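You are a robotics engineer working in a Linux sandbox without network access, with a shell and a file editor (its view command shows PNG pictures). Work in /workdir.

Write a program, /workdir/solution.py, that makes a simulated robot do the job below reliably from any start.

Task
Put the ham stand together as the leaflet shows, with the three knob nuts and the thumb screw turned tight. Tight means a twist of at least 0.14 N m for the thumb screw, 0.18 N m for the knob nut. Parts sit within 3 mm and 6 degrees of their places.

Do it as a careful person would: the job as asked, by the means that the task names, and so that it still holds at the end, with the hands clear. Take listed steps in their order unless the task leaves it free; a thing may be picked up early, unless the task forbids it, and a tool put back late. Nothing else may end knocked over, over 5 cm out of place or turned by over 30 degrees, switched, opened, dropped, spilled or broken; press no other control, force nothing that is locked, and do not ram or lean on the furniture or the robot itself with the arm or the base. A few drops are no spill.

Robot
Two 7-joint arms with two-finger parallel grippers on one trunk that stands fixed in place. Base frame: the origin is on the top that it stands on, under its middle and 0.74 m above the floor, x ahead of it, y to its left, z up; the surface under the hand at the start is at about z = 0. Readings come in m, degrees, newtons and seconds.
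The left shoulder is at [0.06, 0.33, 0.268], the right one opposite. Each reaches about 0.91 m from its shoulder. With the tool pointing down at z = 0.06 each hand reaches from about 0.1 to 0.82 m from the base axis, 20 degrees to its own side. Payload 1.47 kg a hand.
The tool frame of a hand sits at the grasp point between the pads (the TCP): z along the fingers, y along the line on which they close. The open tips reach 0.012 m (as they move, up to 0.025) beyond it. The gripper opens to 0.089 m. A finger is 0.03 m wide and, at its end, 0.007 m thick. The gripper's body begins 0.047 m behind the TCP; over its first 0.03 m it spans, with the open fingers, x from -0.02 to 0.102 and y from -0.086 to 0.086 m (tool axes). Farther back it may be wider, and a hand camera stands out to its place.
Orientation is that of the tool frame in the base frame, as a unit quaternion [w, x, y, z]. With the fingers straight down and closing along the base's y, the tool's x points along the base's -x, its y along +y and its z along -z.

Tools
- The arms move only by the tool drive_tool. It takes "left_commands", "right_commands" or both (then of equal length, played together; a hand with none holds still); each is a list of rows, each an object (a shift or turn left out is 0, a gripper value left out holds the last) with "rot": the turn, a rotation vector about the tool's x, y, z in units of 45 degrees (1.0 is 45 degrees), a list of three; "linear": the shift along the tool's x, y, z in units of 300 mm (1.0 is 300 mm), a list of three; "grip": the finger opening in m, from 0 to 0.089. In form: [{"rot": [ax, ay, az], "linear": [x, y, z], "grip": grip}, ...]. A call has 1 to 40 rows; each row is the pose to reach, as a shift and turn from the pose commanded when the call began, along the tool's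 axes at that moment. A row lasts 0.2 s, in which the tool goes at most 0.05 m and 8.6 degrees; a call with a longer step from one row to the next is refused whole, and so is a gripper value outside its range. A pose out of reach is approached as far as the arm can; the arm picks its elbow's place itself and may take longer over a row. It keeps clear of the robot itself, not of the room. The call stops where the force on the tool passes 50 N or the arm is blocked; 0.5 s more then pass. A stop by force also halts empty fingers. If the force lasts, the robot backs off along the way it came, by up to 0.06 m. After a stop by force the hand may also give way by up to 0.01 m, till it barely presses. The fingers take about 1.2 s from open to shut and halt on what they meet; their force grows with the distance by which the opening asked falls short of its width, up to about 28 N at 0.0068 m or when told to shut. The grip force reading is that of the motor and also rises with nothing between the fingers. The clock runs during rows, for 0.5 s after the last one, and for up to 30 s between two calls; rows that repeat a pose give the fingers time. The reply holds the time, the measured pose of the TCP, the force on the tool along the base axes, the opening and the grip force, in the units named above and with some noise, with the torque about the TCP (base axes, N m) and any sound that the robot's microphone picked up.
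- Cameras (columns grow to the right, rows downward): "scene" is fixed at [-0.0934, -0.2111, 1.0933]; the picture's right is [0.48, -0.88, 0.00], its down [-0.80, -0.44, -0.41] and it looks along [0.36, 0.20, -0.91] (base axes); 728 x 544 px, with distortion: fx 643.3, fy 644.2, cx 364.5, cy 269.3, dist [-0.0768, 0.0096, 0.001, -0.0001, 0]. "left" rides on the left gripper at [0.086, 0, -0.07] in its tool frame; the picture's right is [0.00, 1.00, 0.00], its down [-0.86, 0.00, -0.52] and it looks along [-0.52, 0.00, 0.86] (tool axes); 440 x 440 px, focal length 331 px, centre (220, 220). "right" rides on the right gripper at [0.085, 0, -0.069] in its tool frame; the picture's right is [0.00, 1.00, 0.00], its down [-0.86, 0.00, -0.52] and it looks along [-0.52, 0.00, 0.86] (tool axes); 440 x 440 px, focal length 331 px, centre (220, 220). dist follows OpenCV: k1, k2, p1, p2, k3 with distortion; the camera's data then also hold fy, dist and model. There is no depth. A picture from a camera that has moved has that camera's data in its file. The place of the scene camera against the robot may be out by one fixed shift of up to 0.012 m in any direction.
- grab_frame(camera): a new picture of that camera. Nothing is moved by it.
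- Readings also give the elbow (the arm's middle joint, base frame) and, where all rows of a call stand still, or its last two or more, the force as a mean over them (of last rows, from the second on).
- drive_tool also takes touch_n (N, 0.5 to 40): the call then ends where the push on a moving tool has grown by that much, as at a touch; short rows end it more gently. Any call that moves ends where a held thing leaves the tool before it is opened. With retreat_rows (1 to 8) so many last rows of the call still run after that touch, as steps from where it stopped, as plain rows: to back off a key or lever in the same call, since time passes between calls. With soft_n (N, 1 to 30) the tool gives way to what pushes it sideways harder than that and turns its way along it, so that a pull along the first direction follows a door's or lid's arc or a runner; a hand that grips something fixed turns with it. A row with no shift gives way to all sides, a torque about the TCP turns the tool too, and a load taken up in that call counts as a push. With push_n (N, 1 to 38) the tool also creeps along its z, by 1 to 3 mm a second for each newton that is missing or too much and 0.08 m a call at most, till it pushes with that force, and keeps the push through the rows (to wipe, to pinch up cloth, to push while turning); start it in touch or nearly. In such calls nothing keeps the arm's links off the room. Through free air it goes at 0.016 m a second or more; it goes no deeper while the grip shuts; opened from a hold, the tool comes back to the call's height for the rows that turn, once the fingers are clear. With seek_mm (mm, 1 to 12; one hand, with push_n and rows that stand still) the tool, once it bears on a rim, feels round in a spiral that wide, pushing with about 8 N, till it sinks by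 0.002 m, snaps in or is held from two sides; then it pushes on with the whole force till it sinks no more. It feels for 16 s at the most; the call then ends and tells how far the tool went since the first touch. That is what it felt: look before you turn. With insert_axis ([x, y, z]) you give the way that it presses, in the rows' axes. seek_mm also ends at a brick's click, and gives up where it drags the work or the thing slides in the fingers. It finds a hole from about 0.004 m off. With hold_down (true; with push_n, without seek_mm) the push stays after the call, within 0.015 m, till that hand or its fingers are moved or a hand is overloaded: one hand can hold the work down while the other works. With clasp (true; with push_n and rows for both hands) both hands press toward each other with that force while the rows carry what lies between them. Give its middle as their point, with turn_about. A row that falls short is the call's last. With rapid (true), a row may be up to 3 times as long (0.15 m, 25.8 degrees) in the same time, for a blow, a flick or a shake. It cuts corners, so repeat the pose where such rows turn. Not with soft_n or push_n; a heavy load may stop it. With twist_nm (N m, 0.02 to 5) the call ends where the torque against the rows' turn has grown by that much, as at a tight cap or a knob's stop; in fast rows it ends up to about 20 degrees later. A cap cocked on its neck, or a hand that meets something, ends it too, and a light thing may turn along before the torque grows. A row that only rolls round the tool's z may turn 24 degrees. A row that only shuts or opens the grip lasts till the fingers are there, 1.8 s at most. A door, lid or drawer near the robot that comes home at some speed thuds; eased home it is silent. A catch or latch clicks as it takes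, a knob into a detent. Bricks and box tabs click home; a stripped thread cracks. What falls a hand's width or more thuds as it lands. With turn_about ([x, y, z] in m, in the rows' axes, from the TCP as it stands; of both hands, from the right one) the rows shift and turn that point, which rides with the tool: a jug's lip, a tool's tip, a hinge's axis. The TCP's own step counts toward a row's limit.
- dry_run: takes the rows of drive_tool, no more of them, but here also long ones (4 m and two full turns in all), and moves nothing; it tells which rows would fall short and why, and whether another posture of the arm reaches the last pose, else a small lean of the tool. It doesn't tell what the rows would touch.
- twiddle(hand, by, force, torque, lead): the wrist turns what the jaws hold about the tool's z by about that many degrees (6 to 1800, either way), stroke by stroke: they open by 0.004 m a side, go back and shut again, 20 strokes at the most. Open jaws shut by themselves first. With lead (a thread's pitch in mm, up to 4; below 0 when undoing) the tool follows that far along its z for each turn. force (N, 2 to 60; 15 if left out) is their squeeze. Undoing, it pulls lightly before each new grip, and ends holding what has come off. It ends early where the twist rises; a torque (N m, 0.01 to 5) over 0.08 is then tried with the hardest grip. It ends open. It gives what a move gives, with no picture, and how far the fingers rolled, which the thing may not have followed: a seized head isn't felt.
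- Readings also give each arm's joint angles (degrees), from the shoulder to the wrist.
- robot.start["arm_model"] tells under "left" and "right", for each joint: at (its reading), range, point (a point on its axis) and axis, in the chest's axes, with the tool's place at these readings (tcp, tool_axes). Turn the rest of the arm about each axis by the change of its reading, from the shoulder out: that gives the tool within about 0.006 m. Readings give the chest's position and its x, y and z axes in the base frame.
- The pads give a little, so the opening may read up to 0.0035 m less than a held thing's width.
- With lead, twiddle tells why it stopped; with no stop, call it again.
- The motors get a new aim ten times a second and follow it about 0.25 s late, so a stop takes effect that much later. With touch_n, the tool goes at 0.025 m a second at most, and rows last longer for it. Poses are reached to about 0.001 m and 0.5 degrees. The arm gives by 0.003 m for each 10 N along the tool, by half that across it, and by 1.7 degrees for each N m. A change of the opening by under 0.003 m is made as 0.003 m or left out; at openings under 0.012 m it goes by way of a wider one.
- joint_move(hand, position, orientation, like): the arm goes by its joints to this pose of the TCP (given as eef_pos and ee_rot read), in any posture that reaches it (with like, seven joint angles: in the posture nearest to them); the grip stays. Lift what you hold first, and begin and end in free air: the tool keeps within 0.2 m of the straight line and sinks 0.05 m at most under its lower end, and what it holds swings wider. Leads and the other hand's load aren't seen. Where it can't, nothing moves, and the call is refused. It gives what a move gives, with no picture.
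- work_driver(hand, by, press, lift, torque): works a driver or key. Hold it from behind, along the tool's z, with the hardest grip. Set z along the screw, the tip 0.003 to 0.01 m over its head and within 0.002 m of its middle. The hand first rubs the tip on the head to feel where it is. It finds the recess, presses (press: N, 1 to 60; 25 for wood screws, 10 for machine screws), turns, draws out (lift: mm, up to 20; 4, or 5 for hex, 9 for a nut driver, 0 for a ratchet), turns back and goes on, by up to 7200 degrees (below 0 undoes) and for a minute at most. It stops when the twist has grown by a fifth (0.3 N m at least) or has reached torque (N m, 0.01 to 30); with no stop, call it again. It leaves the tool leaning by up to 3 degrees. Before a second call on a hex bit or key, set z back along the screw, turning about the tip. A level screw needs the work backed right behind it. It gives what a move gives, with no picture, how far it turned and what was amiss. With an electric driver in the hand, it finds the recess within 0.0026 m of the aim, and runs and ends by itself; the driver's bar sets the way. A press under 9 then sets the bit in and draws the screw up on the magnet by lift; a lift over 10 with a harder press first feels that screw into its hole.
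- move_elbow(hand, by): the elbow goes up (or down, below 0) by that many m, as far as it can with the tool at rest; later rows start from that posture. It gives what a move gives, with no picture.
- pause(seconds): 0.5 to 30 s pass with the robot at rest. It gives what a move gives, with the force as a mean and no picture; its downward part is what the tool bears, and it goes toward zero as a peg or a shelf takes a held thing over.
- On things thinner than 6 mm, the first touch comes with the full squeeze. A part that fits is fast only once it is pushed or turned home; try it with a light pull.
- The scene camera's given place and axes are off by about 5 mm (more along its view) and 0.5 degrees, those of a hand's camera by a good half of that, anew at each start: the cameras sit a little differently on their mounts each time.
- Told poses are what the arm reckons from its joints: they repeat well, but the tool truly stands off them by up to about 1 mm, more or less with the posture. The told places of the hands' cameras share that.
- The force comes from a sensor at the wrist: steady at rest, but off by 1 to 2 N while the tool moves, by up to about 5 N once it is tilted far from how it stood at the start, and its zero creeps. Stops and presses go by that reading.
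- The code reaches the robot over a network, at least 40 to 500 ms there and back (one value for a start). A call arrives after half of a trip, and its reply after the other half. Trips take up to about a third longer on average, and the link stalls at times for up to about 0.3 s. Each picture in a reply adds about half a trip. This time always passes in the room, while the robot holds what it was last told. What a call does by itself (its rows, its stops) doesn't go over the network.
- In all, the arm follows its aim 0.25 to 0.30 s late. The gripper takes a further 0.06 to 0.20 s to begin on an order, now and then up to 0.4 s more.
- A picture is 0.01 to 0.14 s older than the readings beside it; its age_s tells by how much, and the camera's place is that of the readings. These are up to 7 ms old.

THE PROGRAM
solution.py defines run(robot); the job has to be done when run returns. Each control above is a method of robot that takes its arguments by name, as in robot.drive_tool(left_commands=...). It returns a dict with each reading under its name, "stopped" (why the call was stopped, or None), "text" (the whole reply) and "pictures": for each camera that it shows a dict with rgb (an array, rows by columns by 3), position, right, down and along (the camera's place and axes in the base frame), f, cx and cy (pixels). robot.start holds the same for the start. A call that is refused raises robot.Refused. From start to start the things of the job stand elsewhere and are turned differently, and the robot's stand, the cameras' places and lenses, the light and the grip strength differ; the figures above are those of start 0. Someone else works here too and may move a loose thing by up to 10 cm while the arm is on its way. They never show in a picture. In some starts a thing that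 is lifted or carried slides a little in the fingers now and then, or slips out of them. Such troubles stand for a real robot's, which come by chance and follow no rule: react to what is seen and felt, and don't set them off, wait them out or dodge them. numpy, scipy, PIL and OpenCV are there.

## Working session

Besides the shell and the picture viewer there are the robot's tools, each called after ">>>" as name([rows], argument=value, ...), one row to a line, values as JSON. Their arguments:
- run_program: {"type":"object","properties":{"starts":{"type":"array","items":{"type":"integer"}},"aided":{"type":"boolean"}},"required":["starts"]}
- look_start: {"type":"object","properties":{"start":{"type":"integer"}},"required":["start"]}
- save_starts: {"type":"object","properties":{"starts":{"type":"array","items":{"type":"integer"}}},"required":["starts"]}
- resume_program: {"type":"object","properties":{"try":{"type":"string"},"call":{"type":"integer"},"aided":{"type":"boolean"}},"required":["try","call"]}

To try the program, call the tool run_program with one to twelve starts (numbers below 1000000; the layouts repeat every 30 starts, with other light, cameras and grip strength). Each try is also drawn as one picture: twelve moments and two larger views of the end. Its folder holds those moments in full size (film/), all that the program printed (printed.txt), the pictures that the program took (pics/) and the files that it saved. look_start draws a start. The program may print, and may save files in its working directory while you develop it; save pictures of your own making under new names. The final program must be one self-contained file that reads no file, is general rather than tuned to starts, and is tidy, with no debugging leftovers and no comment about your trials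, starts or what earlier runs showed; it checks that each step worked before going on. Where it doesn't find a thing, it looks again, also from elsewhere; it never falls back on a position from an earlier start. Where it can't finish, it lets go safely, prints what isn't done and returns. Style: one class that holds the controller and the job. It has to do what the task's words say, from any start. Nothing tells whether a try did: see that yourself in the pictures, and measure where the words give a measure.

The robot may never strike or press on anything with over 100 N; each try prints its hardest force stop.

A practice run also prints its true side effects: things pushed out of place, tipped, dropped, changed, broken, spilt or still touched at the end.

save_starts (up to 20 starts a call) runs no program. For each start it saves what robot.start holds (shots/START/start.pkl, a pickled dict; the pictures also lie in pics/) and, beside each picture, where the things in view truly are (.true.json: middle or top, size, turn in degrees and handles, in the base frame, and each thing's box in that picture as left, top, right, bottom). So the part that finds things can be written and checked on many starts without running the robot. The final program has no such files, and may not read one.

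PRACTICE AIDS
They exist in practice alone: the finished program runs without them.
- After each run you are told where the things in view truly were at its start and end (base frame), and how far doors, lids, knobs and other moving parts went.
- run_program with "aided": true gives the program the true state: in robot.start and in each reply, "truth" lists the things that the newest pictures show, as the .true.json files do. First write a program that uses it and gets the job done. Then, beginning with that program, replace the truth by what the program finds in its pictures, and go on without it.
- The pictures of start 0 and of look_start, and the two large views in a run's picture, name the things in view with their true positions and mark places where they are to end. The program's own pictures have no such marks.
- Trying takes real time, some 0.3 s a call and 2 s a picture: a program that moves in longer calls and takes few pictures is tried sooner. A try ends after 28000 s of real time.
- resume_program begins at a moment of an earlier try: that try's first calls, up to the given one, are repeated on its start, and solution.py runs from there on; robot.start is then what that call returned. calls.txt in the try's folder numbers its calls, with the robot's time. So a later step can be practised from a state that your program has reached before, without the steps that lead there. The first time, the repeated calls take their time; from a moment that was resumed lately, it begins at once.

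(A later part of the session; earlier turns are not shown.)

```bash
cd /workdir; cat src/c_vision.py
```

```text
# ----------------------------------------------------------------------------------------- seeing

# Log red / green, log blue / green and a range of log brightness, all against the table's green.
PALETTE = (("green", 0.0, 0.0, -0.9, 0.5), ("black", 0.19, 0.24, -4.0, -0.45), ("black", 0.08, 0.08, -4.0, -1.15),
           ("grey", 0.21, 0.21, -0.25, 2.0), ("wood", 0.43, -0.09, 0.05, 1.0), ("orange", 0.51, -0.1, -1.5, -0.15),
           ("brown", 0.51, 0.03, -1.5, -0.35), ("red", 0.85, 0.2, -1.5, 0.5))
ALIKE = {"mirror": {"grey": 1.0}, "grey": {"grey": 1.0, "wood": 0.6, "orange": 0.6, "brown": 0.6, "black": 0.6},
         "wood": {"wood": 1.0, "orange": 0.6}, "orange": {"orange": 1.0, "wood": 0.7, "brown": 0.7},
         "brown": {"brown": 1.0, "orange": 0.8}, "black": {"black": 1.0}, "red": {"red": 1.0}}
FAINT = 0.016  # the step in felt brightness that counts as half an edge
CELL = 0.004  # of the map of the table
CORNER = np.array([-0.2, -1.0])
CELLS = (275, 500)


def spread(x, y, z, about_x, about_y, about_z):
    """How unsure a pose is, from millimetres and degrees."""
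    return np.r_[np.array([x, y, z]) * MM, np.radians([about_x, about_y, about_z])]


def log_light(rgb):
    return np.log(cv2.GaussianBlur(rgb.astype(np.float32), (0, 0), 0.8) + 5)


def table_light(views):
    """The log colour of the table, which is the greenest fifth of these views."""
    light = np.vstack([log_light(view.rgb).reshape(-1, 3)[::7] for view in views])
    green = light @ (-1, 2, -1)
    return np.median(light[green > np.percentile(green, 80)], 0)


def colour_shares(view):
    """For each colour of the palette, how likely each pixel has it."""
    light = log_light(view.rgb) - view.camera.table
    red, blue, bright = np.minimum(light[..., 0] - light[..., 1], 0.85), light[..., 2] - light[..., 1], light.mean(2)
    misfits = np.array([((red - a) ** 2 + (blue - b) ** 2) / 0.06 ** 2 + (bright - np.clip(bright, low, high)) ** 2 / 0.1 ** 2
                        for _, a, b, low, high in PALETTE])
    odds = np.exp((misfits.min(0) - misfits) / 2)
    shares = {}
    for (colour, *_), share in zip(PALETTE, odds / odds.sum(0)):
        shares[colour] = shares.get(colour, 0) + share
    return shares


def eye_pose(view):
    return view.told @ view.camera.error


def projected(view, points):
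    """The pixels of these points, and their depths."""
    seen = moved(inverse(eye_pose(view)), points)
    return seen[..., :2] / np.maximum(seen[..., 2:], 0.01) * view.focal + view.centre, seen[..., 2]


def flattened(view, picture, corner, cell, size, height):
    """A picture of this view laid onto the level plane at a height; columns run along x, rows along y."""
    plane = inverse(eye_pose(view)) @ [[cell, 0, corner[0]], [0, cell, corner[1]], [0, 0, height], [0, 0, 1]]
    lens = np.array([[view.focal, 0, view.centre[0]], [0, view.focal, view.centre[1]], [0, 0, 1]])
    flat = cv2.warpPerspective(picture, lens @ plane[:3], size, flags=cv2.INTER_LINEAR | cv2.WARP_INVERSE_MAP)
    flat[plane[2, 0] * np.arange(size[0]) + plane[2, 1] * np.arange(size[1])[:, None] + plane[2, 2] < 0.01] = 0
    return flat


def silhouette(view, things, margin):
    """The pixels that these things cover."""
    mask = np.zeros(view.rgb.shape[:2], np.uint8)
    for thing in things:
        for corners in thing.shape.solids:
            pixels, depth = projected(view, moved(thing.pose, corners))
            if depth.min() > 0:
                cv2.fillConvexPoly(mask, cv2.convexHull(np.round(pixels).astype(np.int32)), 1)
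    return cv2.dilate(mask, np.ones((2 * margin + 1,) * 2)) > 0


def table_map(views):
    """Which cells of the map show the bare table in these views."""
    green = sum(flattened(view, colour_shares(view)["green"], CORNER, CELL, CELLS, 0.0) > 0.7 for view in views)
    return cv2.morphologyEx((green > 0).astype(np.uint8), cv2.MORPH_OPEN, np.ones((7, 7)))


def table_outline(bare):
    """The convex outline of the table, from the large patches of its map."""
    _, labels, stats, _ = cv2.connectedComponentsWithStats(bare)
    large = 1 + np.flatnonzero(stats[1:, cv2.CC_STAT_AREA] > 0.1 * stats[1:, cv2.CC_STAT_AREA].max())
    return cv2.convexHull(cv2.findNonZero(np.isin(labels, large).astype(np.uint8)))[:, 0] * CELL + CORNER


def evidence(view, colour, known, outline):
    """For each pixel: what it says for a thing of this colour, what it says just beside one, and whether it counts."""
    eye = eye_pose(view)
    rows, columns = np.indices(view.rgb.shape[:2])
    rays = np.dstack([columns - view.centre[0], rows - view.centre[1], np.full(rows.shape, view.focal)]) @ eye[:3, :3].T
    ground = (eye[:2, 3] + rays[..., :2] * eye[2, 3] / np.maximum(-rays[..., 2:], 1e-3) - CORNER) / CELL
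    table = cv2.fillConvexPoly(np.zeros(CELLS[::-1], np.uint8), np.round((outline - CORNER) / CELL).astype(np.int32), 1)
    counts = cv2.remap(table, ground.astype(np.float32), None, cv2.INTER_NEAREST) > 0
    bearers = [thing for thing in known if thing.kind in ("board", "rack", "tray")]
    counts &= ~silhouette(view, [thing for thing in known if thing.kind not in ("board", "rack", "tray")] + view.riders, 2)
    own = sum(share * view.colours[name] for name, share in ALIKE[colour].items())
    bare = view.colours["green"]
    for thing in bearers:
        wooden = silhouette(view, [thing], 2) * sum(view.colours[name] for name in ("wood", "orange", "brown"))
        if colour == "brown" and thing.kind == "board":
            wooden = wooden * (1 - view.colours["brown"])
        own, bare = own * (1 - wooden), np.maximum(bare, wooden)
    near = cv2.dilate(own, np.ones((3, 3)))
    return (np.dstack([1.3 * near - 0.7 * bare * (1 - near) - 0.3, -own, np.ones(own.shape)]) * counts[..., None]).astype(np.float32)


def likely_spots(model, views, clues, count):
    """The spots of the table where the views agree best on the colour of this thing."""
    maps = sum(flattened(view, clue, CORNER, CELL, CELLS, min(model.middle[2], 0.02)) for view, clue in zip(views, clues))
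    own = cv2.GaussianBlur(-maps[..., 1] / np.maximum(maps[..., 2], 1), (0, 0), 0.3 * model.radius / CELL)
    rows, columns = np.nonzero((own == cv2.dilate(own, np.ones((7, 7)))) & (own > 0.015))
    best = np.argsort(-own[rows, columns])[:count]
    return np.c_[columns[best], rows[best]] * CELL + CORNER


def painted(model, pose, eye, corner, cell, size, height):
    """The thing as the eye sees it against a level plane: 2 where its colour shows, 1 where another may."""
    points = moved(pose, model.rings) - eye
    flat = eye[:2] + points[:, :2] * (eye[2] - height) / np.maximum(-points[:, 2:], 0.01)
    pixels = np.round((flat - corner) / cell * 8).astype(np.int32)
    sights, normals = moved(pose, model.centres) - eye, model.normals @ pose[:3, :3].T
    facing = (unit(sights) * normals).sum(1)
    plain = model.plain
    if model.colour == "mirror":
        plain = unit(sights)[:, 2] - 2 * facing * normals[:, 2] > -0.3
    picture = np.zeros((size, size), np.uint8)
    for face in np.argsort(-np.linalg.norm(sights, axis=1)):
        if facing[face] < 0:
            cv2.fillPoly(picture, [pixels[model.ends[face]:model.ends[face + 1]]], 1 + int(plain[face]), shift=3)
    return picture


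def matched(model, poses, span, views, clues):
    """The one of these poses, shifted by up to span, whose picture agrees best with the views.

    area is how much of it the views show, share how far they bear that out (1 at best).
    """
    centre = moved(poses[0], model.middle)
    cell = max(1.3 * MM, model.radius / 22)
    half, play = round(1.35 * model.radius / cell) + 4, round(span / cell)
    corner, size = centre[:2] - half * cell, fft.next_fast_len(2 * (half + play) + 1, True)
    flats = np.array([flattened(view, clue, corner - play * cell, cell, (size, size), centre[2])
                      for view, clue in zip(views, clues)]).transpose(0, 3, 1, 2)
    used = np.argsort(-flats[:, 2].sum((1, 2)))[:3]
    eyes, spectra = [eye_pose(views[k])[:3, 3] for k in used], fft.rfft2(flats[used, :2])
    best, most = Record(pose=poses[0], area=0.0, share=0.0), 0.0
    for pose in poses:
        pictures = [painted(model, pose, eye, corner, cell, 2 * half + 1, centre[2]) for eye in eyes]
        patterns = np.array([[picture == 2, (cv2.dilate(picture, np.ones((7, 7))) > 0) & (picture == 0)]
                             for picture in pictures], np.float32)
        gains = fft.irfft2((spectra * fft.rfft2(patterns, (size, size)).conj()).sum((0, 1)), (size, size))
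        _, gain, _, (column, row) = cv2.minMaxLoc(gains[:2 * play + 1, :2 * play + 1])
        if gain > most:
            shown = flats[used, 2, row:row + 2 * half + 1, column:column + 2 * half + 1] * patterns[:, 0]
            area, most = max(shown.sum(), 0.6 * patterns[0, 0].sum(), 1), gain
            best = Record(pose=shift((column - play) * cell, (row - play) * cell) @ pose, area=area, share=gain / area)
    return best


def resting_matches(model, spot, floor, views, clues):
    """For each way that the thing can rest, the best match near a spot."""
    found = []
    for way, rest in enumerate(model.rests):
        yaws = np.arange(0, 360 / (model.turns if way == 0 else 1), 15)
        match = matched(model, [shift(*spot, floor) @ turn(z=yaw) @ rest for yaw in yaws],
                        0.012 + 0.6 * model.radius, views, clues)
        if match.share > 0.1:
            middle = moved(match.pose, model.middle)
            found.append(matched(model, [swung(match.pose, middle, yaw) for yaw in range(-9, 10, 3)],
                                 0.004 + 0.15 * model.radius, views, clues))
            found[-1].usual = way == 0
    return found


def hidden(points, eye, things):
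    """Which points have one of the things between them and the eye."""
    covered = np.zeros(len(points), bool)
    sights = unit(points - eye)
    for thing in things:
        offset = moved(thing.pose, thing.shape.middle) - eye
        near = np.flatnonzero(np.linalg.norm(np.cross(sights, offset), axis=1) < thing.shape.radius)
        planes = thing.shape.planes
        local = inverse(thing.pose)
        start = moved(local, points[near]) @ planes[..., :3].transpose(0, 2, 1) + planes[:, None, :, 3] + 0.3 * MM
        end = (planes[..., :3] @ moved(local, eye) + planes[..., 3] + 0.3 * MM)[:, None]
        crossing = start / np.where(start == end, 1e-12, start - end)
        enter = np.where(start > 0, np.where(end > 0, 2, crossing), 0).max(2)
        leave = np.where(end > 0, crossing, 1).min(2)
        covered[near] |= (enter < leave).any(0)
    return covered


def edge_samples(view, thing, others, reach):
    """The thing's edges that this view should show, each with the edges that lie across it in the picture."""
    eye = eye_pose(view)
    edges = thing.shape.edges
    sights = moved(inverse(thing.pose), eye[:3, 3]) - edges[:, :3]
    one, other = (sights * edges[:, 6:9]).sum(1) > 0, (sights * edges[:, 9:12]).sum(1) > 0
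    points = moved(thing.pose, edges[:, :3])
    pixels, depth = projected(view, points)
    shown = np.where(edges[:, 13] > 0, one ^ other, one | other) & (depth > 0.02)
    shown &= ((pixels > 3) & (pixels < np.array(view.rgb.shape[1::-1]) - 4)).all(1)
    shown[shown] = ~hidden(points[shown], eye[:3, 3], [thing] + [other for other in others if other is not thing])
    if not shown.any():
        return None
    edges, points, pixels, depth, contour = edges[shown], points[shown], pixels[shown], depth[shown], (one ^ other)[shown]
    slopes = (view.focal * eye[:3, :2].T - (pixels - view.centre)[..., None] * eye[:3, 2]) / depth[:, None, None]
    along = (slopes @ (edges[:, 3:6] @ thing.pose[:3, :3].T)[..., None])[..., 0]
    across = unit(along)[:, ::-1] * (-1, 1)
    offsets = np.arange(-reach - 1, reach + 1.1, 0.5)
    line = pixels[:, None] + offsets[:, None] * across[:, None]
    light = sum(cv2.remap(view.light, (line + step * unit(along)[:, None]).astype(np.float32), None, cv2.INTER_CUBIC,
                          borderMode=cv2.BORDER_REPLICATE) for step in (-1.5, 0, 1.5)).clip(0) / 3
    change, felt = (np.linalg.norm(profile[:, 2:] - profile[:, :-2], axis=2) for profile in (light, light ** 0.23))
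    before, peak, after = change[:, :-2], change[:, 1:-1], change[:, 2:]
    strength = np.where((peak > before) & (peak >= after), 1 - FAINT ** 2 / (felt[:, 1:-1] ** 2 + FAINT ** 2), 0)
    places = offsets[2:-2] + 0.25 * np.clip((after - before) / np.maximum(2 * peak - before - after, 1e-9), -2, 2)
    best = np.argsort(-strength, axis=1)[:, :3 + reach // 3]
    return Record(points=points, slopes=(across[:, None] @ slopes)[:, 0], contour=contour,
                  lengths=np.linalg.norm(along, axis=1) * edges[:, 12],
                  places=np.take_along_axis(places, best, 1), strengths=np.take_along_axis(strength, best, 1))


def joined(samples):
    return Record(**{name: np.concatenate([vars(sample)[name] for sample in samples]) for name in vars(samples[0])})


def levers(samples, pivot):
    """How far each sample moves across its edge, in pixels, for a small shift and turn of this frame."""
    return np.hstack([samples.slopes @ pivot[:3, :3], np.cross(samples.points - pivot[:3, 3], samples.slopes) @ pivot[:3, :3]])


def stepped(step):
    return shift(*step[:3]) @ turn(*np.degrees(step[3:]))


def best_step(samples, lever, unsure, step, starts, widths):
    """The step, out from these starts, that lays the samples best on the picture's edges without straying far."""
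    weights = samples.lengths * np.where(samples.contour, 0.25, 0.15)
    every = np.arange(len(weights))
    limit = math.ceil(np.abs(samples.places).max() + 2 * widths[0])
    offsets = np.arange(-limit, limit + 0.1, 0.25)
    for width in widths:
        pulls = samples.strengths[:, None] * np.exp(-0.5 * ((offsets[:, None] - samples.places[:, None]) / width) ** 2)
        aims, pulls = np.take_along_axis(samples.places, pulls.argmax(2), 1), pulls.max(2) * weights[:, None]
        for repeat in range(4):
            cells = np.clip(np.round(((starts - step) @ lever.T + limit) * 4).astype(int), 0, len(offsets) - 1)
            merit = pulls[every, cells].sum(1) - 0.5 * ((starts / unsure) ** 2).sum(1)
            kept = np.argsort(-merit)[:40]
            starts, cells = starts[kept], cells[kept]
            if repeat < 3:
                pulled = lever.T * (pulls[every, cells] / width ** 2)[:, None]
                starts = np.linalg.solve(pulled @ lever + np.diag(unsure ** -2),
                                         pulled @ (aims[every, cells] + lever @ step)[..., None])[..., 0]
    return starts[0]


def fitted(thing, views, others, unsure, pivot=None):
    """The thing's pose by its edges. unsure is along and about the pivot's axes: upright ones at its foot if none.

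    support is the share of its edges that the pictures show there, length how many pixels of them are in view.
    """
    if pivot is None:
        pivot = shift(*moved(thing.pose, thing.shape.middle)[:2], moved(thing.pose, thing.shape.corners)[:, 2].min())
    trial = Record(**{**vars(thing), "support": 0.0, "length": 0.0})
    nearest = min(np.linalg.norm(moved(thing.pose, thing.shape.middle) - view.told[:3, 3]) for view in views)
    stray = (unsure[:3].max() + 0.5 * unsure[3:].max() * thing.shape.radius) * views[0].focal / nearest
    step, chance = np.zeros(6), np.random.default_rng(0)
    for reach, count in ((int(np.clip(2.5 * stray, 4, 45)), 1500), (6, 1), (3, 1), (3, 0)):
        samples = [edge_samples(view, trial, [other for other in [*others, *view.riders] if other is not thing], reach)
                   for view in views]
        if not any(samples):
            return trial
        samples = joined([sample for sample in samples if sample])
        if count:
            starts = step + chance.normal(size=(count, 6)) * unsure * np.linspace(0, 1.4, count)[:, None]
            step = best_step(samples, levers(samples, pivot @ shift(*step[:3])), unsure, step, starts,
                             np.geomspace(max(reach / 6, 1.0), 0.8, 2 + reach // 15))
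            trial.pose = pivot @ stepped(step) @ inverse(pivot) @ thing.pose
    weights = samples.lengths * np.where(samples.contour, 1.0, 0.6)
    trial.length = weights.sum()
    trial.support = weights @ (samples.strengths * np.exp(-0.5 * samples.places ** 2)).max(1) / trial.length
    return trial


def calibrate(views, things):
    """Finds how a camera really sits on its hand, from its fingers and from things that several of its views show."""
    camera, fingers = views[0].camera, views[0].riders[0]
    seen = fitted(fingers, views[:1], [], spread(3, 3, 3, 0.01, 0.01, 0.01), fingers.pose).pose
    camera.error = inverse(views[0].told) @ fingers.pose @ inverse(seen) @ eye_pose(views[0])
    things = [Record(shape=thing.shape, pose=thing.pose) for thing in things]
    unsure = np.concatenate([spread(3, 3, 3, 0.25, 0.25, 0.25)] + [spread(5, 5, 0.5, 0.1, 0.1, 2)] * len(things))
    done = np.zeros(len(unsure))
    for reach in (9, 5, 3):
        parts, rows = [], []
        for view in views:
            shown = [*things, view.riders[0]]
            for k, thing in enumerate(shown):
                samples = edge_samples(view, thing, shown, reach)
                if samples:
                    lever = np.zeros((len(samples.points), len(shown) + 1, 6))
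                    lever[:, 0], lever[:, 1 + k] = -levers(samples, eye_pose(view)), levers(samples, thing.pose)
                    parts.append(samples)
                    rows.append(lever[:, :-1].reshape(len(lever), -1))
        total = best_step(joined(parts), np.vstack(rows), unsure, done, done[None], (reach / 2.5, reach / 4))
        steps, done = (total - done).reshape(-1, 6), total
        camera.error = camera.error @ stepped(steps[0])
        for thing, step in zip(things, steps[1:]):
            thing.pose = thing.pose @ stepped(step)


def picture_pose(picture):
    return frame([picture["right"], picture["down"], picture["along"]], picture["position"])


def new_view(picture, camera, position, width):
    """A hand camera's picture, taken with the TCP at this position. Its riders are what goes along with the hand."""
    tool = picture_pose(picture) @ inverse(camera.mount)
    tool[:3, 3] = position
    light = cv2.GaussianBlur((picture["rgb"].astype(np.float32) / 255) ** 2.2, (0, 0), 0.6)
    return Record(rgb=picture["rgb"], light=light, colours=None, camera=camera, told=tool @ camera.mount,
                  focal=picture["f"], centre=np.array([picture["cx"], picture["cy"]]) - 0.5,
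                  tool=tool, riders=[Record(shape=finger_shape(round(width, 4)), pose=tool)])


def floor_at(spot, known):
    """The height of what would bear a loose thing at this spot."""
    for thing in known:
        if thing.kind == "board" and depth_outside(thing.shape.planes, moved(inverse(thing.pose), np.array([[*spot, 0.01]]))).min() < 0:
            return 0.026
    return 0.0


def settled(thing, known, tolerance):
    """The nearest pose in which the thing rests on what is under it, if that is within a tolerance; else its own."""
    middle = moved(thing.pose, thing.shape.middle)
    spins = [turn(z=360 * k / thing.shape.turns) for k in range(thing.shape.turns)]
    rest = max((rest @ spin for rest in thing.shape.rests for spin in spins), key=lambda one: one[2, :3] @ thing.pose[2, :3])
    level = turn(z=heading(thing.pose @ inverse(rest))) @ rest
    pose = shift(*(middle - moved(level, thing.shape.middle))[:2], floor_at(middle[:2], known)) @ level
    return pose if np.abs(moved(pose - thing.pose, thing.shape.corners)).max() < tolerance else thing.pose


def searched(kind, views, known, outline):
    """The best match for a thing of this kind among what the known things leave unexplained, or None."""
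    model = SHAPES[kind]
    for view in views:
        view.colours = view.colours or colour_shares(view)
    clues = [evidence(view, model.colour, known, outline) for view in views]
    spots = [resting_matches(model, spot, floor_at(spot, known), views, clues) for spot in likely_spots(model, views, clues, 4)]
    spots = sorted(filter(None, spots), key=lambda matches: -max(match.share for match in matches))
    found = []
    for matches in spots[:2]:
        fits = []
        for match, flip in itertools.product(matches, (0, 180) if kind in ("board", "block", "tray") else (0,)):
            guess = thing_at(kind, swung(match.pose, moved(match.pose, model.middle), flip))
            loose = 2 + 30 * model.radius
            fit = fitted(guess, views, known, spread(loose, loose, 1.5, 0.5, 0.5, 4))
            fit.pose = settled(fit, known, 1.0)
            fits.append(Record(**vars(fit), area=match.area, share=match.share, usual=match.usual))
        area, length = max(1, *[fit.area for fit in fits]), max(1, *[fit.length for fit in fits])
        found.append(max(fits, key=lambda fit: fit.share * fit.area / area + 2 * (fit.support - 0.5) * fit.length / length
                         + 0.2 * fit.usual))
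    return max((fit for fit in found if fit.share + fit.support > 1.1), key=lambda fit: fit.share + fit.support, default=None)
```

```bash
cd /workdir; cat src/d_arms.py
```

```text
# --------------------------------------------------------------------------------- arms and grips

WIDEST = 0.089
DOWN = turn(y=180)


def arm_from(model, chest):
    axes, points = unit(np.array(model["axis"])), np.array(model["point"]) + chest
    twists = np.zeros((7, 4, 4))
    twists[:, :3, :3], twists[:, :3, 3] = np.cross(np.eye(3), axes[:, None]), np.cross(points, axes)
    return Record(at=np.array(model["at"]), limits=np.array(model["range"]), axes=axes, points=points, twists=twists,
                  home=frame(model["tool_axes"], np.array(model["tcp"]) + chest), shoulder=points[0],
                  span=np.linalg.norm(points[3] - points[1]) + np.linalg.norm(points[5] - points[3]))


def forward(arm, joints):
    """For rows of joint angles: the tool's poses, and a point on each joint's axis with its direction."""
    angles = np.radians(joints - arm.at).T[..., None, None]
    steps = EYE + np.sin(angles) * arm.twists[:, None] + (1 - np.cos(angles)) * (arm.twists @ arm.twists)[:, None]
    chain = np.stack(list(itertools.accumulate(steps, np.matmul)), 1)
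    return (chain[:, -1] @ arm.home, (chain[..., :3, :3] @ arm.points[..., None])[..., 0] + chain[..., :3, 3],
            (chain[..., :3, :3] @ arm.axes[..., None])[..., 0])


def postures(arm, poses):
    """Elbow-up joint angles for these tool poses, and how much strain each means (infinite: out of reach)."""
    wrists = poses[:, :3, 3] - 0.25 * poses[:, :3, 2] - arm.shoulder
    joints = np.tile([0.0, -20, 0, 100, 0, 80, 0], (len(poses), 1))
    joints[:, 0] = np.degrees(np.arctan2(wrists[:, 1], wrists[:, 0])) * arm.axes[0, 2]
    roll = inverse(forward(arm, joints)[0]) @ poses
    sense = arm.axes[6] @ arm.home[:3, 2]
    joints[:, 6] = sense * np.degrees(np.arctan2(roll[:, 1, 0] - roll[:, 0, 1], roll[:, 0, 0] + roll[:, 1, 1]))
    free = [0, 1, 3, 4, 5, 6]
    for _ in range(14):
        tools, points, axes = forward(arm, joints)
        error = np.hstack([poses[:, :3, 3] - tools[:, :3, 3], 0.15 * np.cross(tools[:, :3, :3], poses[:, :3, :3], axis=1).sum(2)])
        slopes = np.dstack([np.cross(axes, tools[:, None, :3, 3] - points), 0.3 * axes])[:, free]
        step = np.linalg.solve(slopes @ slopes.transpose(0, 2, 1) + 1e-4 * np.eye(6), slopes @ error[..., None])[..., 0]
        joints[:, free] += np.degrees(step * np.minimum(1, 0.4 / (np.abs(step).max(1, keepdims=True) + 1e-9)))
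    joints[:, 6] = (joints[:, 6] + 180) % 360 - 180
    slack = np.minimum(joints - arm.limits[:, 0], arm.limits[:, 1] - joints) - (15, 5, 0, 2, 15, 8, 15)
    stretch = arm.span - 0.006 - np.linalg.norm(points[:, 5] - arm.shoulder, axis=1)
    strain = np.exp(-np.abs(slack.min(1)) / 10) + np.exp(-np.abs(stretch) / 0.02) + (joints[:, 4] / 90) ** 2
    fine = (np.linalg.norm(error, axis=1) < 5e-4) & (slack.min(1) > 0) & (stretch > 0) & (joints[:, 5] > 10)
    return joints, np.where(fine, strain, np.inf)


@functools.lru_cache(maxsize=64)
def hand_balls(width, opening):
    """Balls (middle and radius, in the tool frame) that cover a hand which works between these two openings."""
    inner, tip = opening / 2 / MM, finger_reach(width) / MM
    elbow_y, elbow_z = np.array(knuckle(opening)) / MM
    side = [(x, inner + 3.8, tip - z, 3.8) for x in (-11.5, -4, 4, 11.5) for z in (3.8, 11)]
    side += [(x, inner + 7, tip - z, 7) for x in (-9, 0, 9) for z in (18, 28, 38)]
    side += [(x, y, z, 11) for x in (-6, 6) for y, z in ((inner + 14, tip - 48), (inner + 21, tip - 60), (elbow_y, elbow_z))]
    side += [(0, (elbow_y + 35) / 2, (elbow_z - 90) / 2, 17), (0, 27, -71, 25), (0, 22, -100, 31), (0, 10, -132, 40)]
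    middle = [(0, 0, -71, 25), (0, 0, -165, 50), (0, 0, -205, 50), (0, 0, -250, 52), (-42, 0, -91, 21), (-42, 0, -110, 21),
              (92, 0, -81, 21), (71, 0, -98, 11), (54, 0, -113, 11)]
    return np.vstack([side, np.array(side) * (1, -1, 1, 1), middle]) * MM


def box_distance(thing, points):
    """How far these points are from the box round a thing."""
    local = moved(inverse(thing.pose), points)
    return np.linalg.norm(local - np.clip(local, thing.shape.corners.min(0), thing.shape.corners.max(0)), axis=-1)


def clearance(arm, joints, balls, things):
    """For each posture, the least room between the arm, with these balls on its tool, and the things or the table."""
    tools, points, _ = forward(arm, joints)
    forearm = points[:, None, 3] + np.linspace(0, 1, 7)[:, None] * (points[:, 5] - points[:, 3])[:, None]
    centres = np.concatenate([balls[:, :3] @ tools[:, :3, :3].transpose(0, 2, 1) + tools[:, None, :3, 3], forearm], 1)
    radii = np.broadcast_to(np.r_[balls[:, 3], 0.07, 0.075, 0.075, 0.07, 0.06, 0.055, 0.055], centres.shape[:2])
    room = np.minimum(centres[..., 2] - radii + 0.004, 0.04)
    for thing in things:
        boxed = box_distance(thing, centres) - radii
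        near = boxed < room
        closer = depth_outside(thing.shape.planes, moved(inverse(thing.pose), centres[near])).min(1) - radii[near]
        room[near] = np.minimum(room[near], np.maximum(boxed[near], closer))
    return room.min(1)


def effort(arm, poses, balls, things, margin):
    """For each tool pose, what speaks against it: the arm's strain and a lack of room (infinite: it can't be)."""
    joints, costs = postures(arm, poses)
    reached = np.isfinite(costs)
    if reached.any():
        room = clearance(arm, joints[reached], balls, things)
        costs[reached] += np.where(room > margin, 2 * np.exp(-room.clip(margin) / 0.006), np.inf)
    return costs


def hold(point, across, width, depth, dislike=0.0):
    """The grips that close across a point of a part, from every side; the fingertips go past it by depth."""
    point, width, across = np.array(point) * MM, width * MM, unit(np.array(across, float))
    down = unit(across * across[2] - (0, 0, 1))
    middle = frame([np.cross(across, down), across, down], point)
    return [Record(pose=middle @ turn(y=pitch) @ turn(z=roll) @ shift(z=depth * MM - finger_reach(width)), point=point,
                   width=width, dislike=dislike) for pitch in range(0, 360, 15) for roll in (0, 180)]


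def knob_holds(height):
    return [grip for across in circle(2, sides=24)[:12] for depth, dislike in ((5, 0.0), (0, 0.5))
            for grip in hold((0, 0, height), (*across, 0), 31, depth, dislike)]


X, Y = (1, 0, 0), (0, 1, 0)
GRIPS = {
    "board": hold((60, 0, 35), X, 48, 5),
    "column": hold((0, 0, 70), X, 30, 13) + hold((0, 0, 70), Y, 30, 13) + hold((0, 0, 70), Y, 30, 4, 0.5),
    "block": [grip for x in (-25, 0, 35) for depth in (6, 0) for grip in hold((x, 0, 11), Y, 50, depth, 0.5 * (depth == 0) + abs(x + 25) / 200)],
    "cradle": hold((0, 0, 28), X, 44, 6) + hold((0, 0, 28), X, 44, 0, 0.5)
    + [grip for x in (-13, 13) for side in (-1, 1) for grip in hold((x, side * 44.5, 56.2), (0, -side * 0.675, 0.738), 4, 9, 1.5)],
    "arm": [grip for across in (X, Y) for depth in (14, 3) for grip in hold((0, 0, 111), across, 22, depth, 0.5 * (depth < 14))],
    "hoop": hold((0, 0, 108), X, 22, 10) + hold((0, 0, 69.5), Y, 78, 4, 1.0),
    "dish": hold((0, 0, 18), X, 55.6, 6) + [grip for side in (-1, 1) for grip in hold((side * 26.7, 0, 18), X, 2.3, 6, 0.3)
                                            + hold((0, side * 53.7, 18), Y, 2.3, 6, 0.6)],
    "nut": knob_holds(12),
    "screw": knob_holds(31),
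}


def opening_for(width):
    return min(width + 0.016, WIDEST)


@functools.lru_cache(maxsize=None)
def grips_of(kind):
    """The grips of a kind that the open hand can slide onto."""
    def free(grip):
        balls = np.vstack([hand_balls(grip.width, opening_for(grip.width)) - (0, 0, back, 0) for back in (0, 0.015, 0.03, 0.05)])
        return (depth_outside(SHAPES[kind].planes, moved(grip.pose, balls[:, :3])).min(1) > balls[:, 3] + MM).all()
    return [grip for grip in GRIPS[kind] if free(grip)]


def squared_up(grip, tool):
    """The grip that results when the fingers close on a part from this tool pose, given in the part's frame."""
    across = grip.pose[:3, 1]
    pose = shift(*grip.point) @ turn(*np.degrees(np.cross(tool[:3, 1], across))) @ shift(*-grip.point) @ tool
    return Record(**{**vars(grip), "pose": shift(*across * (across @ (grip.point - pose[:3, 3]))) @ pose})


def longest_run(costs, most):
    """The start and length of the longest stretch of finite costs round a circle, and the cheapest of those."""
    twice = np.r_[costs, costs]
    for length in range(most, 0, -1):
        sums = [twice[start:start + length].mean() for start in range(len(costs))]
        if np.isfinite(min(sums)):
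            return int(np.argmin(sums)), length
    return 0, 0


def lean(poses):
    """How far these tool poses are from pointing straight down, in degrees."""
    return np.degrees(np.arccos(np.clip(-poses[..., 2, 2], -1, 1)))


def line(start, end, stride=0.045, swing=8.0):
    """Rows that lead straight from one pose to another."""
    distance, angle = apart(start, end)
    return between(start, end, max(1, math.ceil(distance / stride), math.ceil(angle / swing)))


def sweep(arm, start, end):
    """Rows that lead from one posture to another by the joints."""
    fine = forward(arm, np.linspace(start, end, 21))[0]
    longest = max(max(distance / 0.044, angle / 7.8) for distance, angle in map(apart, fine, fine[1:]))
    return list(forward(arm, np.linspace(start, end, math.ceil(20 * longest + 1e-6) + 1)[1:])[0])


def raised(arm, pose, height):
    """The pose lifted to a height, and drawn in or out as far as the arm needs; None if it can't get there."""
    rise, inward = height - pose[2, 3], unit(np.r_[arm.shoulder[:2] - pose[:2, 3], 0])
    if rise < MM:
        return pose
    choices = np.array([shift(*inward * pull * rise + (0, 0, rise)) @ pose for pull in (0, 0.3, 0.6, 1, -0.5)])
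    return next(iter(choices[np.isfinite(postures(arm, choices)[1])]), None)


def route(arm, start, goal, balls, things):
    """The rows of the best way between two poses: straight up, over by the joints, and straight down."""
    best, least = [], np.inf
    for height in sorted({0.0, start[2, 3], goal[2, 3], *np.arange(0.12, 0.56, 0.04)}):
        first, last = raised(arm, start, height), raised(arm, goal, height)
        if first is None or last is None:
            continue
        poses = [start, *line(start, first), *sweep(arm, *postures(arm, np.array([first, last]))[0]), *line(last, goal)]
        rows = [row for before, row in zip(poses, poses[1:]) if not np.allclose(row, before, atol=1e-4)] or [goal]
        if len(rows) > least:
            break
        fine = np.array([start, *[pose for pair in zip([start, *rows], rows) for pose in between(*pair, 2)]])
        room = clearance(arm, postures(arm, fine)[0], balls, things)
        gone = np.r_[0, np.cumsum(np.linalg.norm(np.diff(fine[:, :3, 3], axis=0), axis=1))]
        wanted = np.minimum(0.025, np.minimum(room[0] + 0.15 * gone, room[-1] + 0.15 * (gone[-1] - gone)) - 0.002)
        cost = len(rows) + 3000 * max(0.0, (wanted - room).max())
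        if cost < least and (room > np.minimum(wanted, 0.008) - 0.002).all():
            best, least = rows, cost
    return best
```

```bash
cd /workdir; sed -n 1,420p src/e_job.py
```

```text
# ---------------------------------------------------------------------------------------- the job

def leaflet_step(name, kind, on, seat, entry, twist=0.0):
    """The part sits at seat in the frame of what it is on, entry below where the two first meet."""
    return Record(name=name, kind=kind, on=on, seat=shift(*np.array(seat) * MM), entry=entry * MM, twist=twist)


STEPS = (leaflet_step("column", "column", "board", (-135, 0, 26), 17),
         leaflet_step("first knob nut", "nut", "board", (*STUDS[0], 31), 12, 0.28),
         leaflet_step("second knob nut", "nut", "board", (*STUDS[1], 31), 12, 0.28),
         leaflet_step("cradle block", "block", "board", (90, 0, 26), 32),
         leaflet_step("third knob nut", "nut", "board", (*STUDS[2], 46), 12, 0.28),
         leaflet_step("swivel cradle", "cradle", "cradle block", (45, 0, 1), 19),
         leaflet_step("square arm", "arm", "column", (0, 0, 5), 80),
         leaflet_step("hoop", "hoop", "square arm", (0, 0, 99), 26),
         leaflet_step("thumb screw", "screw", "hoop", (0, 0, 95), 19, 0.23),
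         leaflet_step("drip dish", "dish", "board", (-45, 0, 18), 8))
RACK = {"arm": shift(-0.05, 0, 0.004) @ turn(z=90), "hoop": shift(0.035, 0, 0.006) @ turn(z=90)}
SEARCH_ORDER = ("column", "hoop", "block", "dish", "cradle", "arm", "screw", "nut")
OUTLOOKS = ((0.42, (-60, -25, 10, 45)), (0.32, (-80, -40, 0, 40, 80)), (0.5, (-45, -10, 25, 60)))  # reach, bearings
PITCH = 1.25 * MM
NOTCH = 7.5  # degrees between the poses of a turning stroke
HOVER = 0.08  # how far back from a grip the hand first looks at the part
LIFT = 0.05
TRIES = 8


def destination(poses, rise, stroke=0):
    """Poses that would all do for a part, with the room wanted above them and for turning it on to the next ones."""
    return Record(poses=np.array(poses), rise=rise, stroke=stroke)


class HamStand:
    """Finds the parts and mounts them in the leaflet's order. One hand works while the other is parked."""

    def __init__(self, robot):
        self.robot, self.state = robot, robot.start
        chest = np.array(self.state["chest position"])
        self.arms = {hand: arm_from(self.state["arm_model"][hand], chest) for hand in HANDS}
        self.cameras = {hand: Record(mount=inverse(self.tool(hand)) @ picture_pose(self.state["pictures"][hand]), error=EYE)
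                        for hand in HANDS}
        self.own = [thing_at("pole", EYE)] + [thing_at("mount", shift(*arm.shoulder[:2])) for arm in self.arms.values()]
        self.fixtures, self.loose, self.mounted = [], [], {}
        self.hand, self.held, self.outline = "left", None, None
        self.balked, self.margin = [], 0.002

    # ------------------------------------------------------------------------------ what is where

    def things(self, *but):
        """Everything but what the hand holds."""
        everything = [*self.own, *self.fixtures, *self.mounted.values(), *self.loose]
        return [thing for thing in everything if all(thing is not one for one in (self.held, *but))]

    def parts(self, kind):
        return [part for part in self.loose if part.kind == kind]

    def note(self, thing, pose):
        """Notes a thing's new pose; what is mounted goes along with the board."""
        change = pose @ inverse(thing.pose)
        for one in self.mounted.values() if thing.kind == "board" else [thing]:
            one.pose = change @ one.pose

    def seat(self, step):
        return self.mounted[step.on].pose @ step.seat

    def seats(self, step):
        """The poses in which the step's part sits right, in the tightening sense."""
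        turns = 24 if step.twist else SHAPES[step.kind].turns
        poses = [self.seat(step) @ turn(z=-360 * k / turns) for k in range(turns)]
        return destination(poses, step.entry + LIFT, 2 if step.twist else 0)

    # ------------------------------------------------------------------------------------- moving

    def tool(self, hand=None):
        hand = hand or self.hand
        w, x, y, z = self.state[hand + "_ee_rot"]
        return frame(Rotation.from_quat([x, y, z, w]).as_matrix().T, self.state[hand + "_eef_pos"])

    def reading(self, name):
        return np.array(self.state[f"{self.hand}_{name}"])

    def call(self, control, **arguments):
        """Runs one of the robot's controls, and keeps track of what the hand holds."""
        try:
            self.state = getattr(self.robot, control)(**arguments)
        except self.robot.Refused as refusal:
            raise RuntimeError(f"the robot refused a move: {refusal}") from None
        if self.held:
            self.note(self.held, self.tool() @ inverse(self.held.grip.pose))
            if self.reading("width") < self.held.grip.width - 0.007:
                part, self.held = self.held, None
                part.lost = True
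                raise RuntimeError(f"the {part.kind} slipped out of the fingers")

    def drive(self, poses, openings=(), **options):
        """Leads the working hand through these poses, a row each. Tells why it stopped early, if it did."""
        base, waiting = self.tool(), list(itertools.zip_longest(poses, openings))
        while waiting:
            rows = []
            for pose, opening in itertools.takewhile(lambda row: apart(base, row[0])[1] < 172, waiting[:40]):
                change = inverse(base) @ pose
                rows.append({"rot": (rotation_vector(change) / 45).tolist(), "linear": (change[:3, 3] / 0.3).tolist()})
                if opening is not None:
                    rows[-1]["grip"] = float(opening)
            self.call("drive_tool", **{self.hand + "_commands": rows}, **options)
            if self.state["stopped"]:
                return self.state["stopped"]
            base, waiting = waiting[len(rows) - 1][0], waiting[len(rows):]
        return None

    def go(self, poses, opening=None):
        """Moves through free air, and makes sure that the hand has arrived."""
        stopped = self.drive([*poses, poses[-1]], [opening])
        distance, angle = apart(self.tool(), poses[-1])
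        if stopped or distance > 0.005 or angle > 3:
            self.balked.append((self.hand, poses[-1]))
            raise RuntimeError(f"the {self.hand} hand fell short of a pose: {stopped or 'out of reach'}")

    def move(self, pose, stride=0.03):
        self.go(line(self.tool(), pose, stride))

    def feel(self, pose, force, stride=0.005):
        """Goes slowly and straight to a pose. Tells whether it touched something on the way."""
        return bool(self.drive(line(self.tool(), pose, stride) + [pose], touch_n=force))

    def fingers(self, opening):
        self.drive([self.tool()], [opening])

    def balls(self, opening=None):
        """The balls that cover the working hand and what it holds."""
        width = round(float(self.reading("width")), 3)
        balls = np.vstack([hand_balls(one, one) for one in {width, opening or width}])
        if self.held:
            edges = self.held.shape.edges[:, :3]
            points = moved(inverse(self.held.grip.pose), edges[::max(1, len(edges) // 60)])
            balls = np.vstack([balls, np.c_[points, np.full(len(points), 0.003)]])
        return balls

    def travel(self, goal, opening=None):
        rows = route(self.arms[self.hand], self.tool(), goal, self.balls(opening), self.things())
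        if not rows:
            self.balked.append((self.hand, goal))
            raise RuntimeError(f"there is no free way for the {self.hand} hand")
        self.go(rows, opening)
        if abs(self.reading("joint angles")[2]) > 20:
            self.call("move_elbow", hand=self.hand, by=0.1)

    def outlook(self, hand, reach, bearing):
        """The pose from which a hand sees the table round its shoulder; a bearing above 0 is outward."""
        shoulder = self.arms[hand].shoulder
        eye = shift(*shoulder[:2], 0.55) @ turn(z=bearing * np.sign(shoulder[1])) @ shift(reach)
        return eye @ turn(z=180) @ turn(y=23) @ DOWN @ shift(*-self.cameras[hand].mount[:3, 3])

    def park(self):
        self.travel(self.outlook(self.hand, 0.42, 65))

    def take_turn(self, hand):
        if hand != self.hand:
            self.park()
            self.hand = hand

    def unfold(self):
        """Brings both arms into the elbow-up posture that all later moves keep."""
        for hand, bearing in (("right", 45), ("left", -25)):
            pose = self.outlook(hand, 0.42, bearing)
            x, y, z, w = Rotation.from_matrix(pose[:3, :3]).as_quat().tolist()
            self.call("joint_move", hand=hand, position=pose[:3, 3].tolist(), orientation=[w, x, y, z],
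                      like=postures(self.arms[hand], pose[None])[0][0].tolist())

    # ------------------------------------------------------------------------------------ looking

    def look(self):
        picture = self.robot.grab_frame(camera=self.hand)["pictures"][self.hand]
        view = new_view(picture, self.cameras[self.hand], self.reading("eef_pos"), float(self.reading("width")))
        if self.held:
            view.riders.append(thing_at(self.held.kind, view.tool @ inverse(self.held.grip.pose)))
        return view

    def survey(self):
        """Finds everything on the table anew, and looks again from elsewhere while something is missing."""
        views = []
        for reach, bearings in OUTLOOKS:
            for hand in sorted(HANDS, key=lambda one: one != self.hand):
                order = bearings if hand == self.hand else bearings[::-1]
                self.take_turn(hand)
                for bearing in order:
                    self.travel(self.outlook(hand, reach, bearing), WIDEST)
                    views.append(self.look())
            if self.take_stock(views):
                return

    def take_stock(self, views):
        """Lists what these views show. Tells whether nothing is missing."""
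        by_camera = [[view for view in views if view.camera is camera] for camera in self.cameras.values()]
        uncalibrated = [own for own in by_camera if own[0].camera.error is EYE]
        for own in by_camera:
            own[0].camera.table = table_light(own)
        self.outline = table_outline(table_map(views))
        self.fixtures, self.loose = [], []
        found = searched("board", views, self.own, self.outline)
        if not found:
            return False
        board = self.mounted.setdefault("board", found)
        self.note(board, found.pose)
        for kind in ("leaflet", "tray", "rack"):
            self.fixtures += filter(None, [searched(kind, views, self.things(), self.outline)])
        for own in uncalibrated:
            calibrate(own, [board, *self.fixtures])
        wanted = [step.kind for step in STEPS if step.name not in self.mounted]
        self.loose = [part for part in self.racked(views) if part.kind in wanted]
        for kind in SEARCH_ORDER:
            for _ in range(wanted.count(kind) - len(self.parts(kind))):
                self.loose += filter(None, [searched(kind, views, self.things(), self.outline)])
        for own in uncalibrated:
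            calibrate(own, [board, *self.fixtures, *self.loose])
        for thing in [board, *self.fixtures, *self.loose]:
            fit = fitted(thing, views, self.things(), spread(3, 3, 1, 0.3, 0.3, 2))
            self.note(thing, settled(fit, self.things(thing), 0.003 if thing.kind in GRIPS else 1.0))
            thing.lost = False
        return len(self.loose) == len(wanted) and len(self.fixtures) == 3

    def racked(self, views):
        """The parts that stand in the rack, whichever way round it is."""
        ways = [[]]
        for rack, flip in itertools.product([thing for thing in self.fixtures if thing.kind == "rack"], (0, 180)):
            guesses = [thing_at(kind, rack.pose @ turn(z=flip) @ slot, sunk=0.03) for kind, slot in RACK.items()]
            fits = [fitted(guess, views, self.things(), spread(3, 3, 1, 0.5, 0.5, 2)) for guess in guesses]
            ways.append([fit for fit in fits if fit.support > 0.6])
        return max(ways, key=lambda fits: sum(fit.support for fit in fits))

    def sighted(self, thing, views, unsure, wider, pivot=None):
        """The thing's pose in these views if they show it about where it should be, else None.

        A pose farther off, within wider, is believed only if it fits clearly better.
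        """
        near, far = (fitted(thing, views, self.things(), one, pivot) for one in (unsure, wider))
        fit = far if far.support > near.support + 0.06 else near
        return fit.pose if fit.support > 0.5 and fit.length > 40 else None

    def resight(self, thing, views, unsure, wider):
        pose = self.sighted(thing, views, unsure, wider)
        if pose is None:
            thing.lost = True
            raise RuntimeError(f"the {thing.kind} is not where it was")
        self.note(thing, pose)

    def sight_held(self, view):
        """Notes how the held part sits in the fingers. One that isn't seen there is put back where it came from."""
        part, rider = self.held, view.riders[1]
        pivot = view.tool @ shift(*moved(inverse(part.grip.pose), part.grip.point))
        pose = self.sighted(rider, [view], spread(0.7, 0.3, 0.4, 0.3, 0.5, 0.4), spread(4, 0.5, 4, 0.7, 7, 0.7), pivot)
        if pose is None:
            self.put_back()
            raise RuntimeError(f"the {part.kind} is not seen in the fingers")
        rider.pose, part.grip.pose = pose, inverse(pose) @ view.tool
        part.pose = self.tool() @ inverse(part.grip.pose)

    def sight_seat(self, step, views):
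        """Notes where the board is, and the part that takes this step's one."""
        board, bearer = self.mounted["board"], self.mounted[step.on]
        self.resight(board, views, spread(1.5, 1.5, 0.2, 0.03, 0.03, 0.5), spread(8, 8, 0.2, 0.03, 0.03, 3))
        if bearer is not board:
            pose = self.sighted(bearer, views, spread(0.7, 0.7, 0.2, 0.5, 0.5, 2), spread(1.5, 1.5, 0.5, 1.5, 1.5, 5))
            bearer.pose = bearer.pose if pose is None else pose

    def vantage(self, point, height, views=()):
        """Looks down on a point from about this height, and from another side than in these views."""
        poses = np.array([shift(*point) @ turn(z=yaw) @ DOWN @ shift(slant * height - 0.086, 0, 0.07 - height)
                          for yaw in range(0, 360, 20) for slant in (0.45, 0.8)])
        dislike = [3 * hidden(point[None] + (0, 0, 0.03), eye, self.things())[0]
                   + sum(4 * math.exp(-np.linalg.norm(eye - view.told[:3, 3]) / 0.08) for view in views)
                   for eye in (poses @ self.cameras[self.hand].mount)[:, :3, 3]]
        costs = {hand: self.access(hand, poses, self.balls(), self.things()) + dislike + (hand != self.hand)
                 for hand in ([self.hand] if self.held else HANDS)}
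        hand = min(costs, key=lambda one: costs[one].min())
        if not np.isfinite(costs[hand].min()):
            raise RuntimeError("no hand can look there")
        self.take_turn(hand)
        self.travel(poses[costs[hand].argmin()], None if self.held else WIDEST)
        return self.look()

    def find(self, thing):
        """Finds a thing that isn't where it was: from above that place, else by a new survey."""
        spot, views = moved(thing.pose, thing.shape.middle) * (1, 1, 0), []
        along = list(self.mounted.values()) if thing.kind == "board" else [thing]
        for _ in range(3):
            views.append(self.vantage(spot, 0.35 + thing.shape.radius / 2, views))
            found = len(views) > 1 and searched(thing.kind, views, self.things(*along), self.outline)
            if found:
                self.note(thing, found.pose)
                thing.lost, thing.sunk = False, 0.0
                return
        if self.held:
            self.put_back()
        self.survey()

    # ----------------------------------------------------------------------------------- planning

    def access(self, hand, poses, balls, things, back=0.0, rise=0.0):
        """What it costs a hand to work at each pose, with room to back off along the tool and to rise."""
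        costs = np.zeros(len(poses))
        for pose in [pose for one, pose in self.balked if one == hand]:
            alike = np.einsum("nij,ij->n", poses[:, :3, :3], pose[:3, :3]) > 2.8
            costs[alike & (np.linalg.norm(poses[:, :2, 3] - pose[:2, 3], axis=1) < 0.06)] += 4
        stops = [poses, *[shift(z=up) @ poses for up in np.arange(rise, 0.005, -0.02)],
                 *[poses @ shift(z=-behind) for behind in np.arange(back, 0.005, -0.03)]]
        worst = np.zeros(len(poses))
        for tools in stops:
            live = np.isfinite(worst)
            if live.any():
                worst[live] = np.maximum(worst[live], effort(self.arms[hand], tools[live], balls, things, self.margin))
        return costs + worst

    def handling(self, hand, part, place, grips, most_lean):
        """The cost of each grip on the part at each pose of a place, and the wrist's roll there."""
        tools = place.poses[:, None] @ np.array([grip.pose for grip in grips])
        widths = np.broadcast_to([grip.width for grip in grips], tools.shape[:2])
        costs, rolls = np.where(lean(tools) < most_lean, lean(tools) / 30, np.inf), np.zeros(tools.shape[:2])
        for width in np.unique(widths[np.isfinite(costs)]):
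            some, balls = np.isfinite(costs) & (widths == width), hand_balls(width, opening_for(width))
            costs[some] += self.access(hand, tools[some], balls, self.things(part), HOVER, place.rise)
            rolls[some] = postures(self.arms[hand], tools[some])[0][:, 6]
        return np.max([np.roll(costs, -k, 0) for k in range(place.stroke + 1)], 0), rolls

    def takings(self, hand, part, pose, place, most_lean):
        """The best grips with which a hand can take the part at a pose for this place, with their costs and rolls."""
        grips = [grip for grip in grips_of(part.kind) if abs((pose @ grip.pose)[2, 1]) < 0.35
                 and max(lean(pose @ grip.pose), lean(place.poses @ grip.pose).min()) < most_lean]
        if not grips:
            return []
        costs, rolls = self.handling(hand, part, destination([pose], part.sunk + LIFT), grips, most_lean)
        costs = costs[0] + [grip.dislike + 4 * abs((pose @ grip.pose)[2, 1]) for grip in grips]
        costs += np.abs(rolls[0] - self.state[hand + "_joint angles"][6]) / 800 + 0.2 * (hand != self.hand)
        order = np.argsort(costs + [lean(place.poses @ grip.pose).min() / 30 for grip in grips])
        return [(grips[k], costs[k], rolls[0, k]) for k in order[:max(6, 600 // len(place.poses))] if np.isfinite(costs[k])]

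    def plans(self, part, place, pose=None):
        """The ways to bring the part to a place with one grip, the best first: from a pose, or from where it is."""
        for most_lean in (8, 33, 66):
            found = []
            for hand in HANDS:
                if pose is None and part is self.held:
                    takings = [(part.grip, 0.0, self.reading("joint angles")[6])] * (hand == self.hand)
                else:
                    takings = self.takings(hand, part, part.pose if pose is None else pose, place, most_lean)
                if takings:
                    grips, first_costs, first_rolls = zip(*takings)
                    costs, rolls = self.handling(hand, part, place, grips, most_lean)
                    costs += first_costs + np.abs(rolls - first_rolls) / 800
                    found += [Record(cost=row.min(), hand=hand, grip=grips[row.argmin()], way=k, pose=place.poses[k])
                              for k, row in enumerate(costs) if np.isfinite(row.min())]
            if found:
                return sorted(found, key=lambda plan: plan.cost)
        return []

    def free_spots(self, part, towards):
        """Spots of the table with room for the part, in easy reach of the shoulders nearest to it and to a point."""
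        spots = np.array(list(itertools.product(np.arange(0.1, 0.7, 0.03), np.arange(-0.7, 0.7, 0.03), [0.0])))
        room = [cv2.pointPolygonTest(self.outline.astype(np.float32), (x, y), True) - 0.05 for x, y, _ in spots]
        room = np.min([room, *[box_distance(thing, spots) for thing in self.things(part)]], 0) - part.shape.radius
        costs = np.where(room > 0.012, 0.3 * np.exp(-np.abs(room) / 0.05), np.inf)
        for point in (part.pose[:3, 3], towards):
            shoulder = min((arm.shoulder for arm in self.arms.values()), key=lambda one: np.linalg.norm(one - point))
            costs += 9 * (np.linalg.norm(spots[:, :2] - shoulder[:2], axis=1) - 0.47) ** 2
            costs += 0.1 * np.linalg.norm(spots - point, axis=1)
        chosen = []
        while np.isfinite(costs.min()) and len(chosen) < 5:
            chosen.append(spots[costs.argmin()])
            costs[np.linalg.norm(spots - chosen[-1], axis=1) < 0.08] = np.inf
        return chosen

    def detour(self, part, step):
        """A plan that sets the part down on the table where it can be gripped better."""
        spots, second_best = self.free_spots(part, self.seat(step)[:3, 3]), None
        for rest in sorted(part.shape.rests, key=lambda one: -one[2, 2]) if spots else ():
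            turns = part.shape.turns if abs(rest[2, 2]) < 0.99 else 1
            poses = [shift(*spot) @ turn(z=yaw) @ rest @ turn(z=360 * k / turns)
                     for spot in spots for yaw in range(0, 360, 30) for k in range(turns)]
            for plan in self.plans(part, destination(poses, LIFT))[:12:3]:
                if self.plans(part, self.seats(step), plan.pose):
                    return plan
                second_best = second_best or plan
        if not second_best:
            self.margin -= 0.002
            raise RuntimeError(f"no hand can move the {part.kind}")
        return second_best

    def arc(self, step, seat, things):
        """The hand and the upright poses, in the tightening sense, with which the knob at this seat is best turned."""
        grip = GRIPS[step.kind][0]
        lowest = shift(*moved(seat, grip.point)) @ DOWN @ shift(z=0.005 - finger_reach(grip.width))
        poses = np.array([swung(lowest, seat[:3, 3], -yaw) for yaw in np.arange(0, 360, NOTCH)])
        arcs = []
        for hand in HANDS:
            costs = self.access(hand, poses, hand_balls(grip.width, grip.width + 0.012), things, rise=LIFT)
            start, length = longest_run(np.where(costs < 1.2, costs, np.inf), 22)
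            arcs.append((min(length, 13) + 4 * (hand == self.hand and length > 8), hand, np.roll(poses, -start, 0)[:length]))
        return max(arcs, key=lambda arc: arc[0])[1:]

    def workable(self, pose, stroke):
        """Whether, with the board at this pose, each knob that is left could be turned in strokes of so many degrees."""
        stand = {"board": thing_at("board", pose)}
        around = [thing for thing in self.things(*self.mounted.values()) if thing.kind != "column"]
        for step in STEPS:
            seat = stand[step.on].pose @ step.seat
            if step.twist and step.name not in self.mounted:
                if NOTCH * (len(self.arc(step, seat, [*around, *stand.values()])[1]) - 1) < stroke:
                    return False
            stand[step.name] = thing_at(step.kind, seat)
        return True

    def better_place(self):
        """A plan for the shortest free slide of the board that brings all knobs within easy reach."""
        board = self.mounted["board"]
        rim, around = board.shape.edges[:, :3], self.things(*self.mounted.values())
        slides = itertools.product(range(-90, 91, 10), range(-90, 91, 10), range(-25, 26, 5))
        for x, y, yaw in sorted(slides, key=lambda one: math.hypot(*one[:2], 2 * one[2]) + 99 * (math.hypot(*one[:2]) > 43)):
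            pose = board.pose @ shift(x * MM, y * MM) @ turn(z=yaw)
            swept = np.vstack([moved(one, rim) for one in between(board.pose, pose, 3)[1:]])
            if all(depth_outside(thing.shape.planes, moved(inverse(thing.pose), swept)).min() > 0.008 for thing in around):
```

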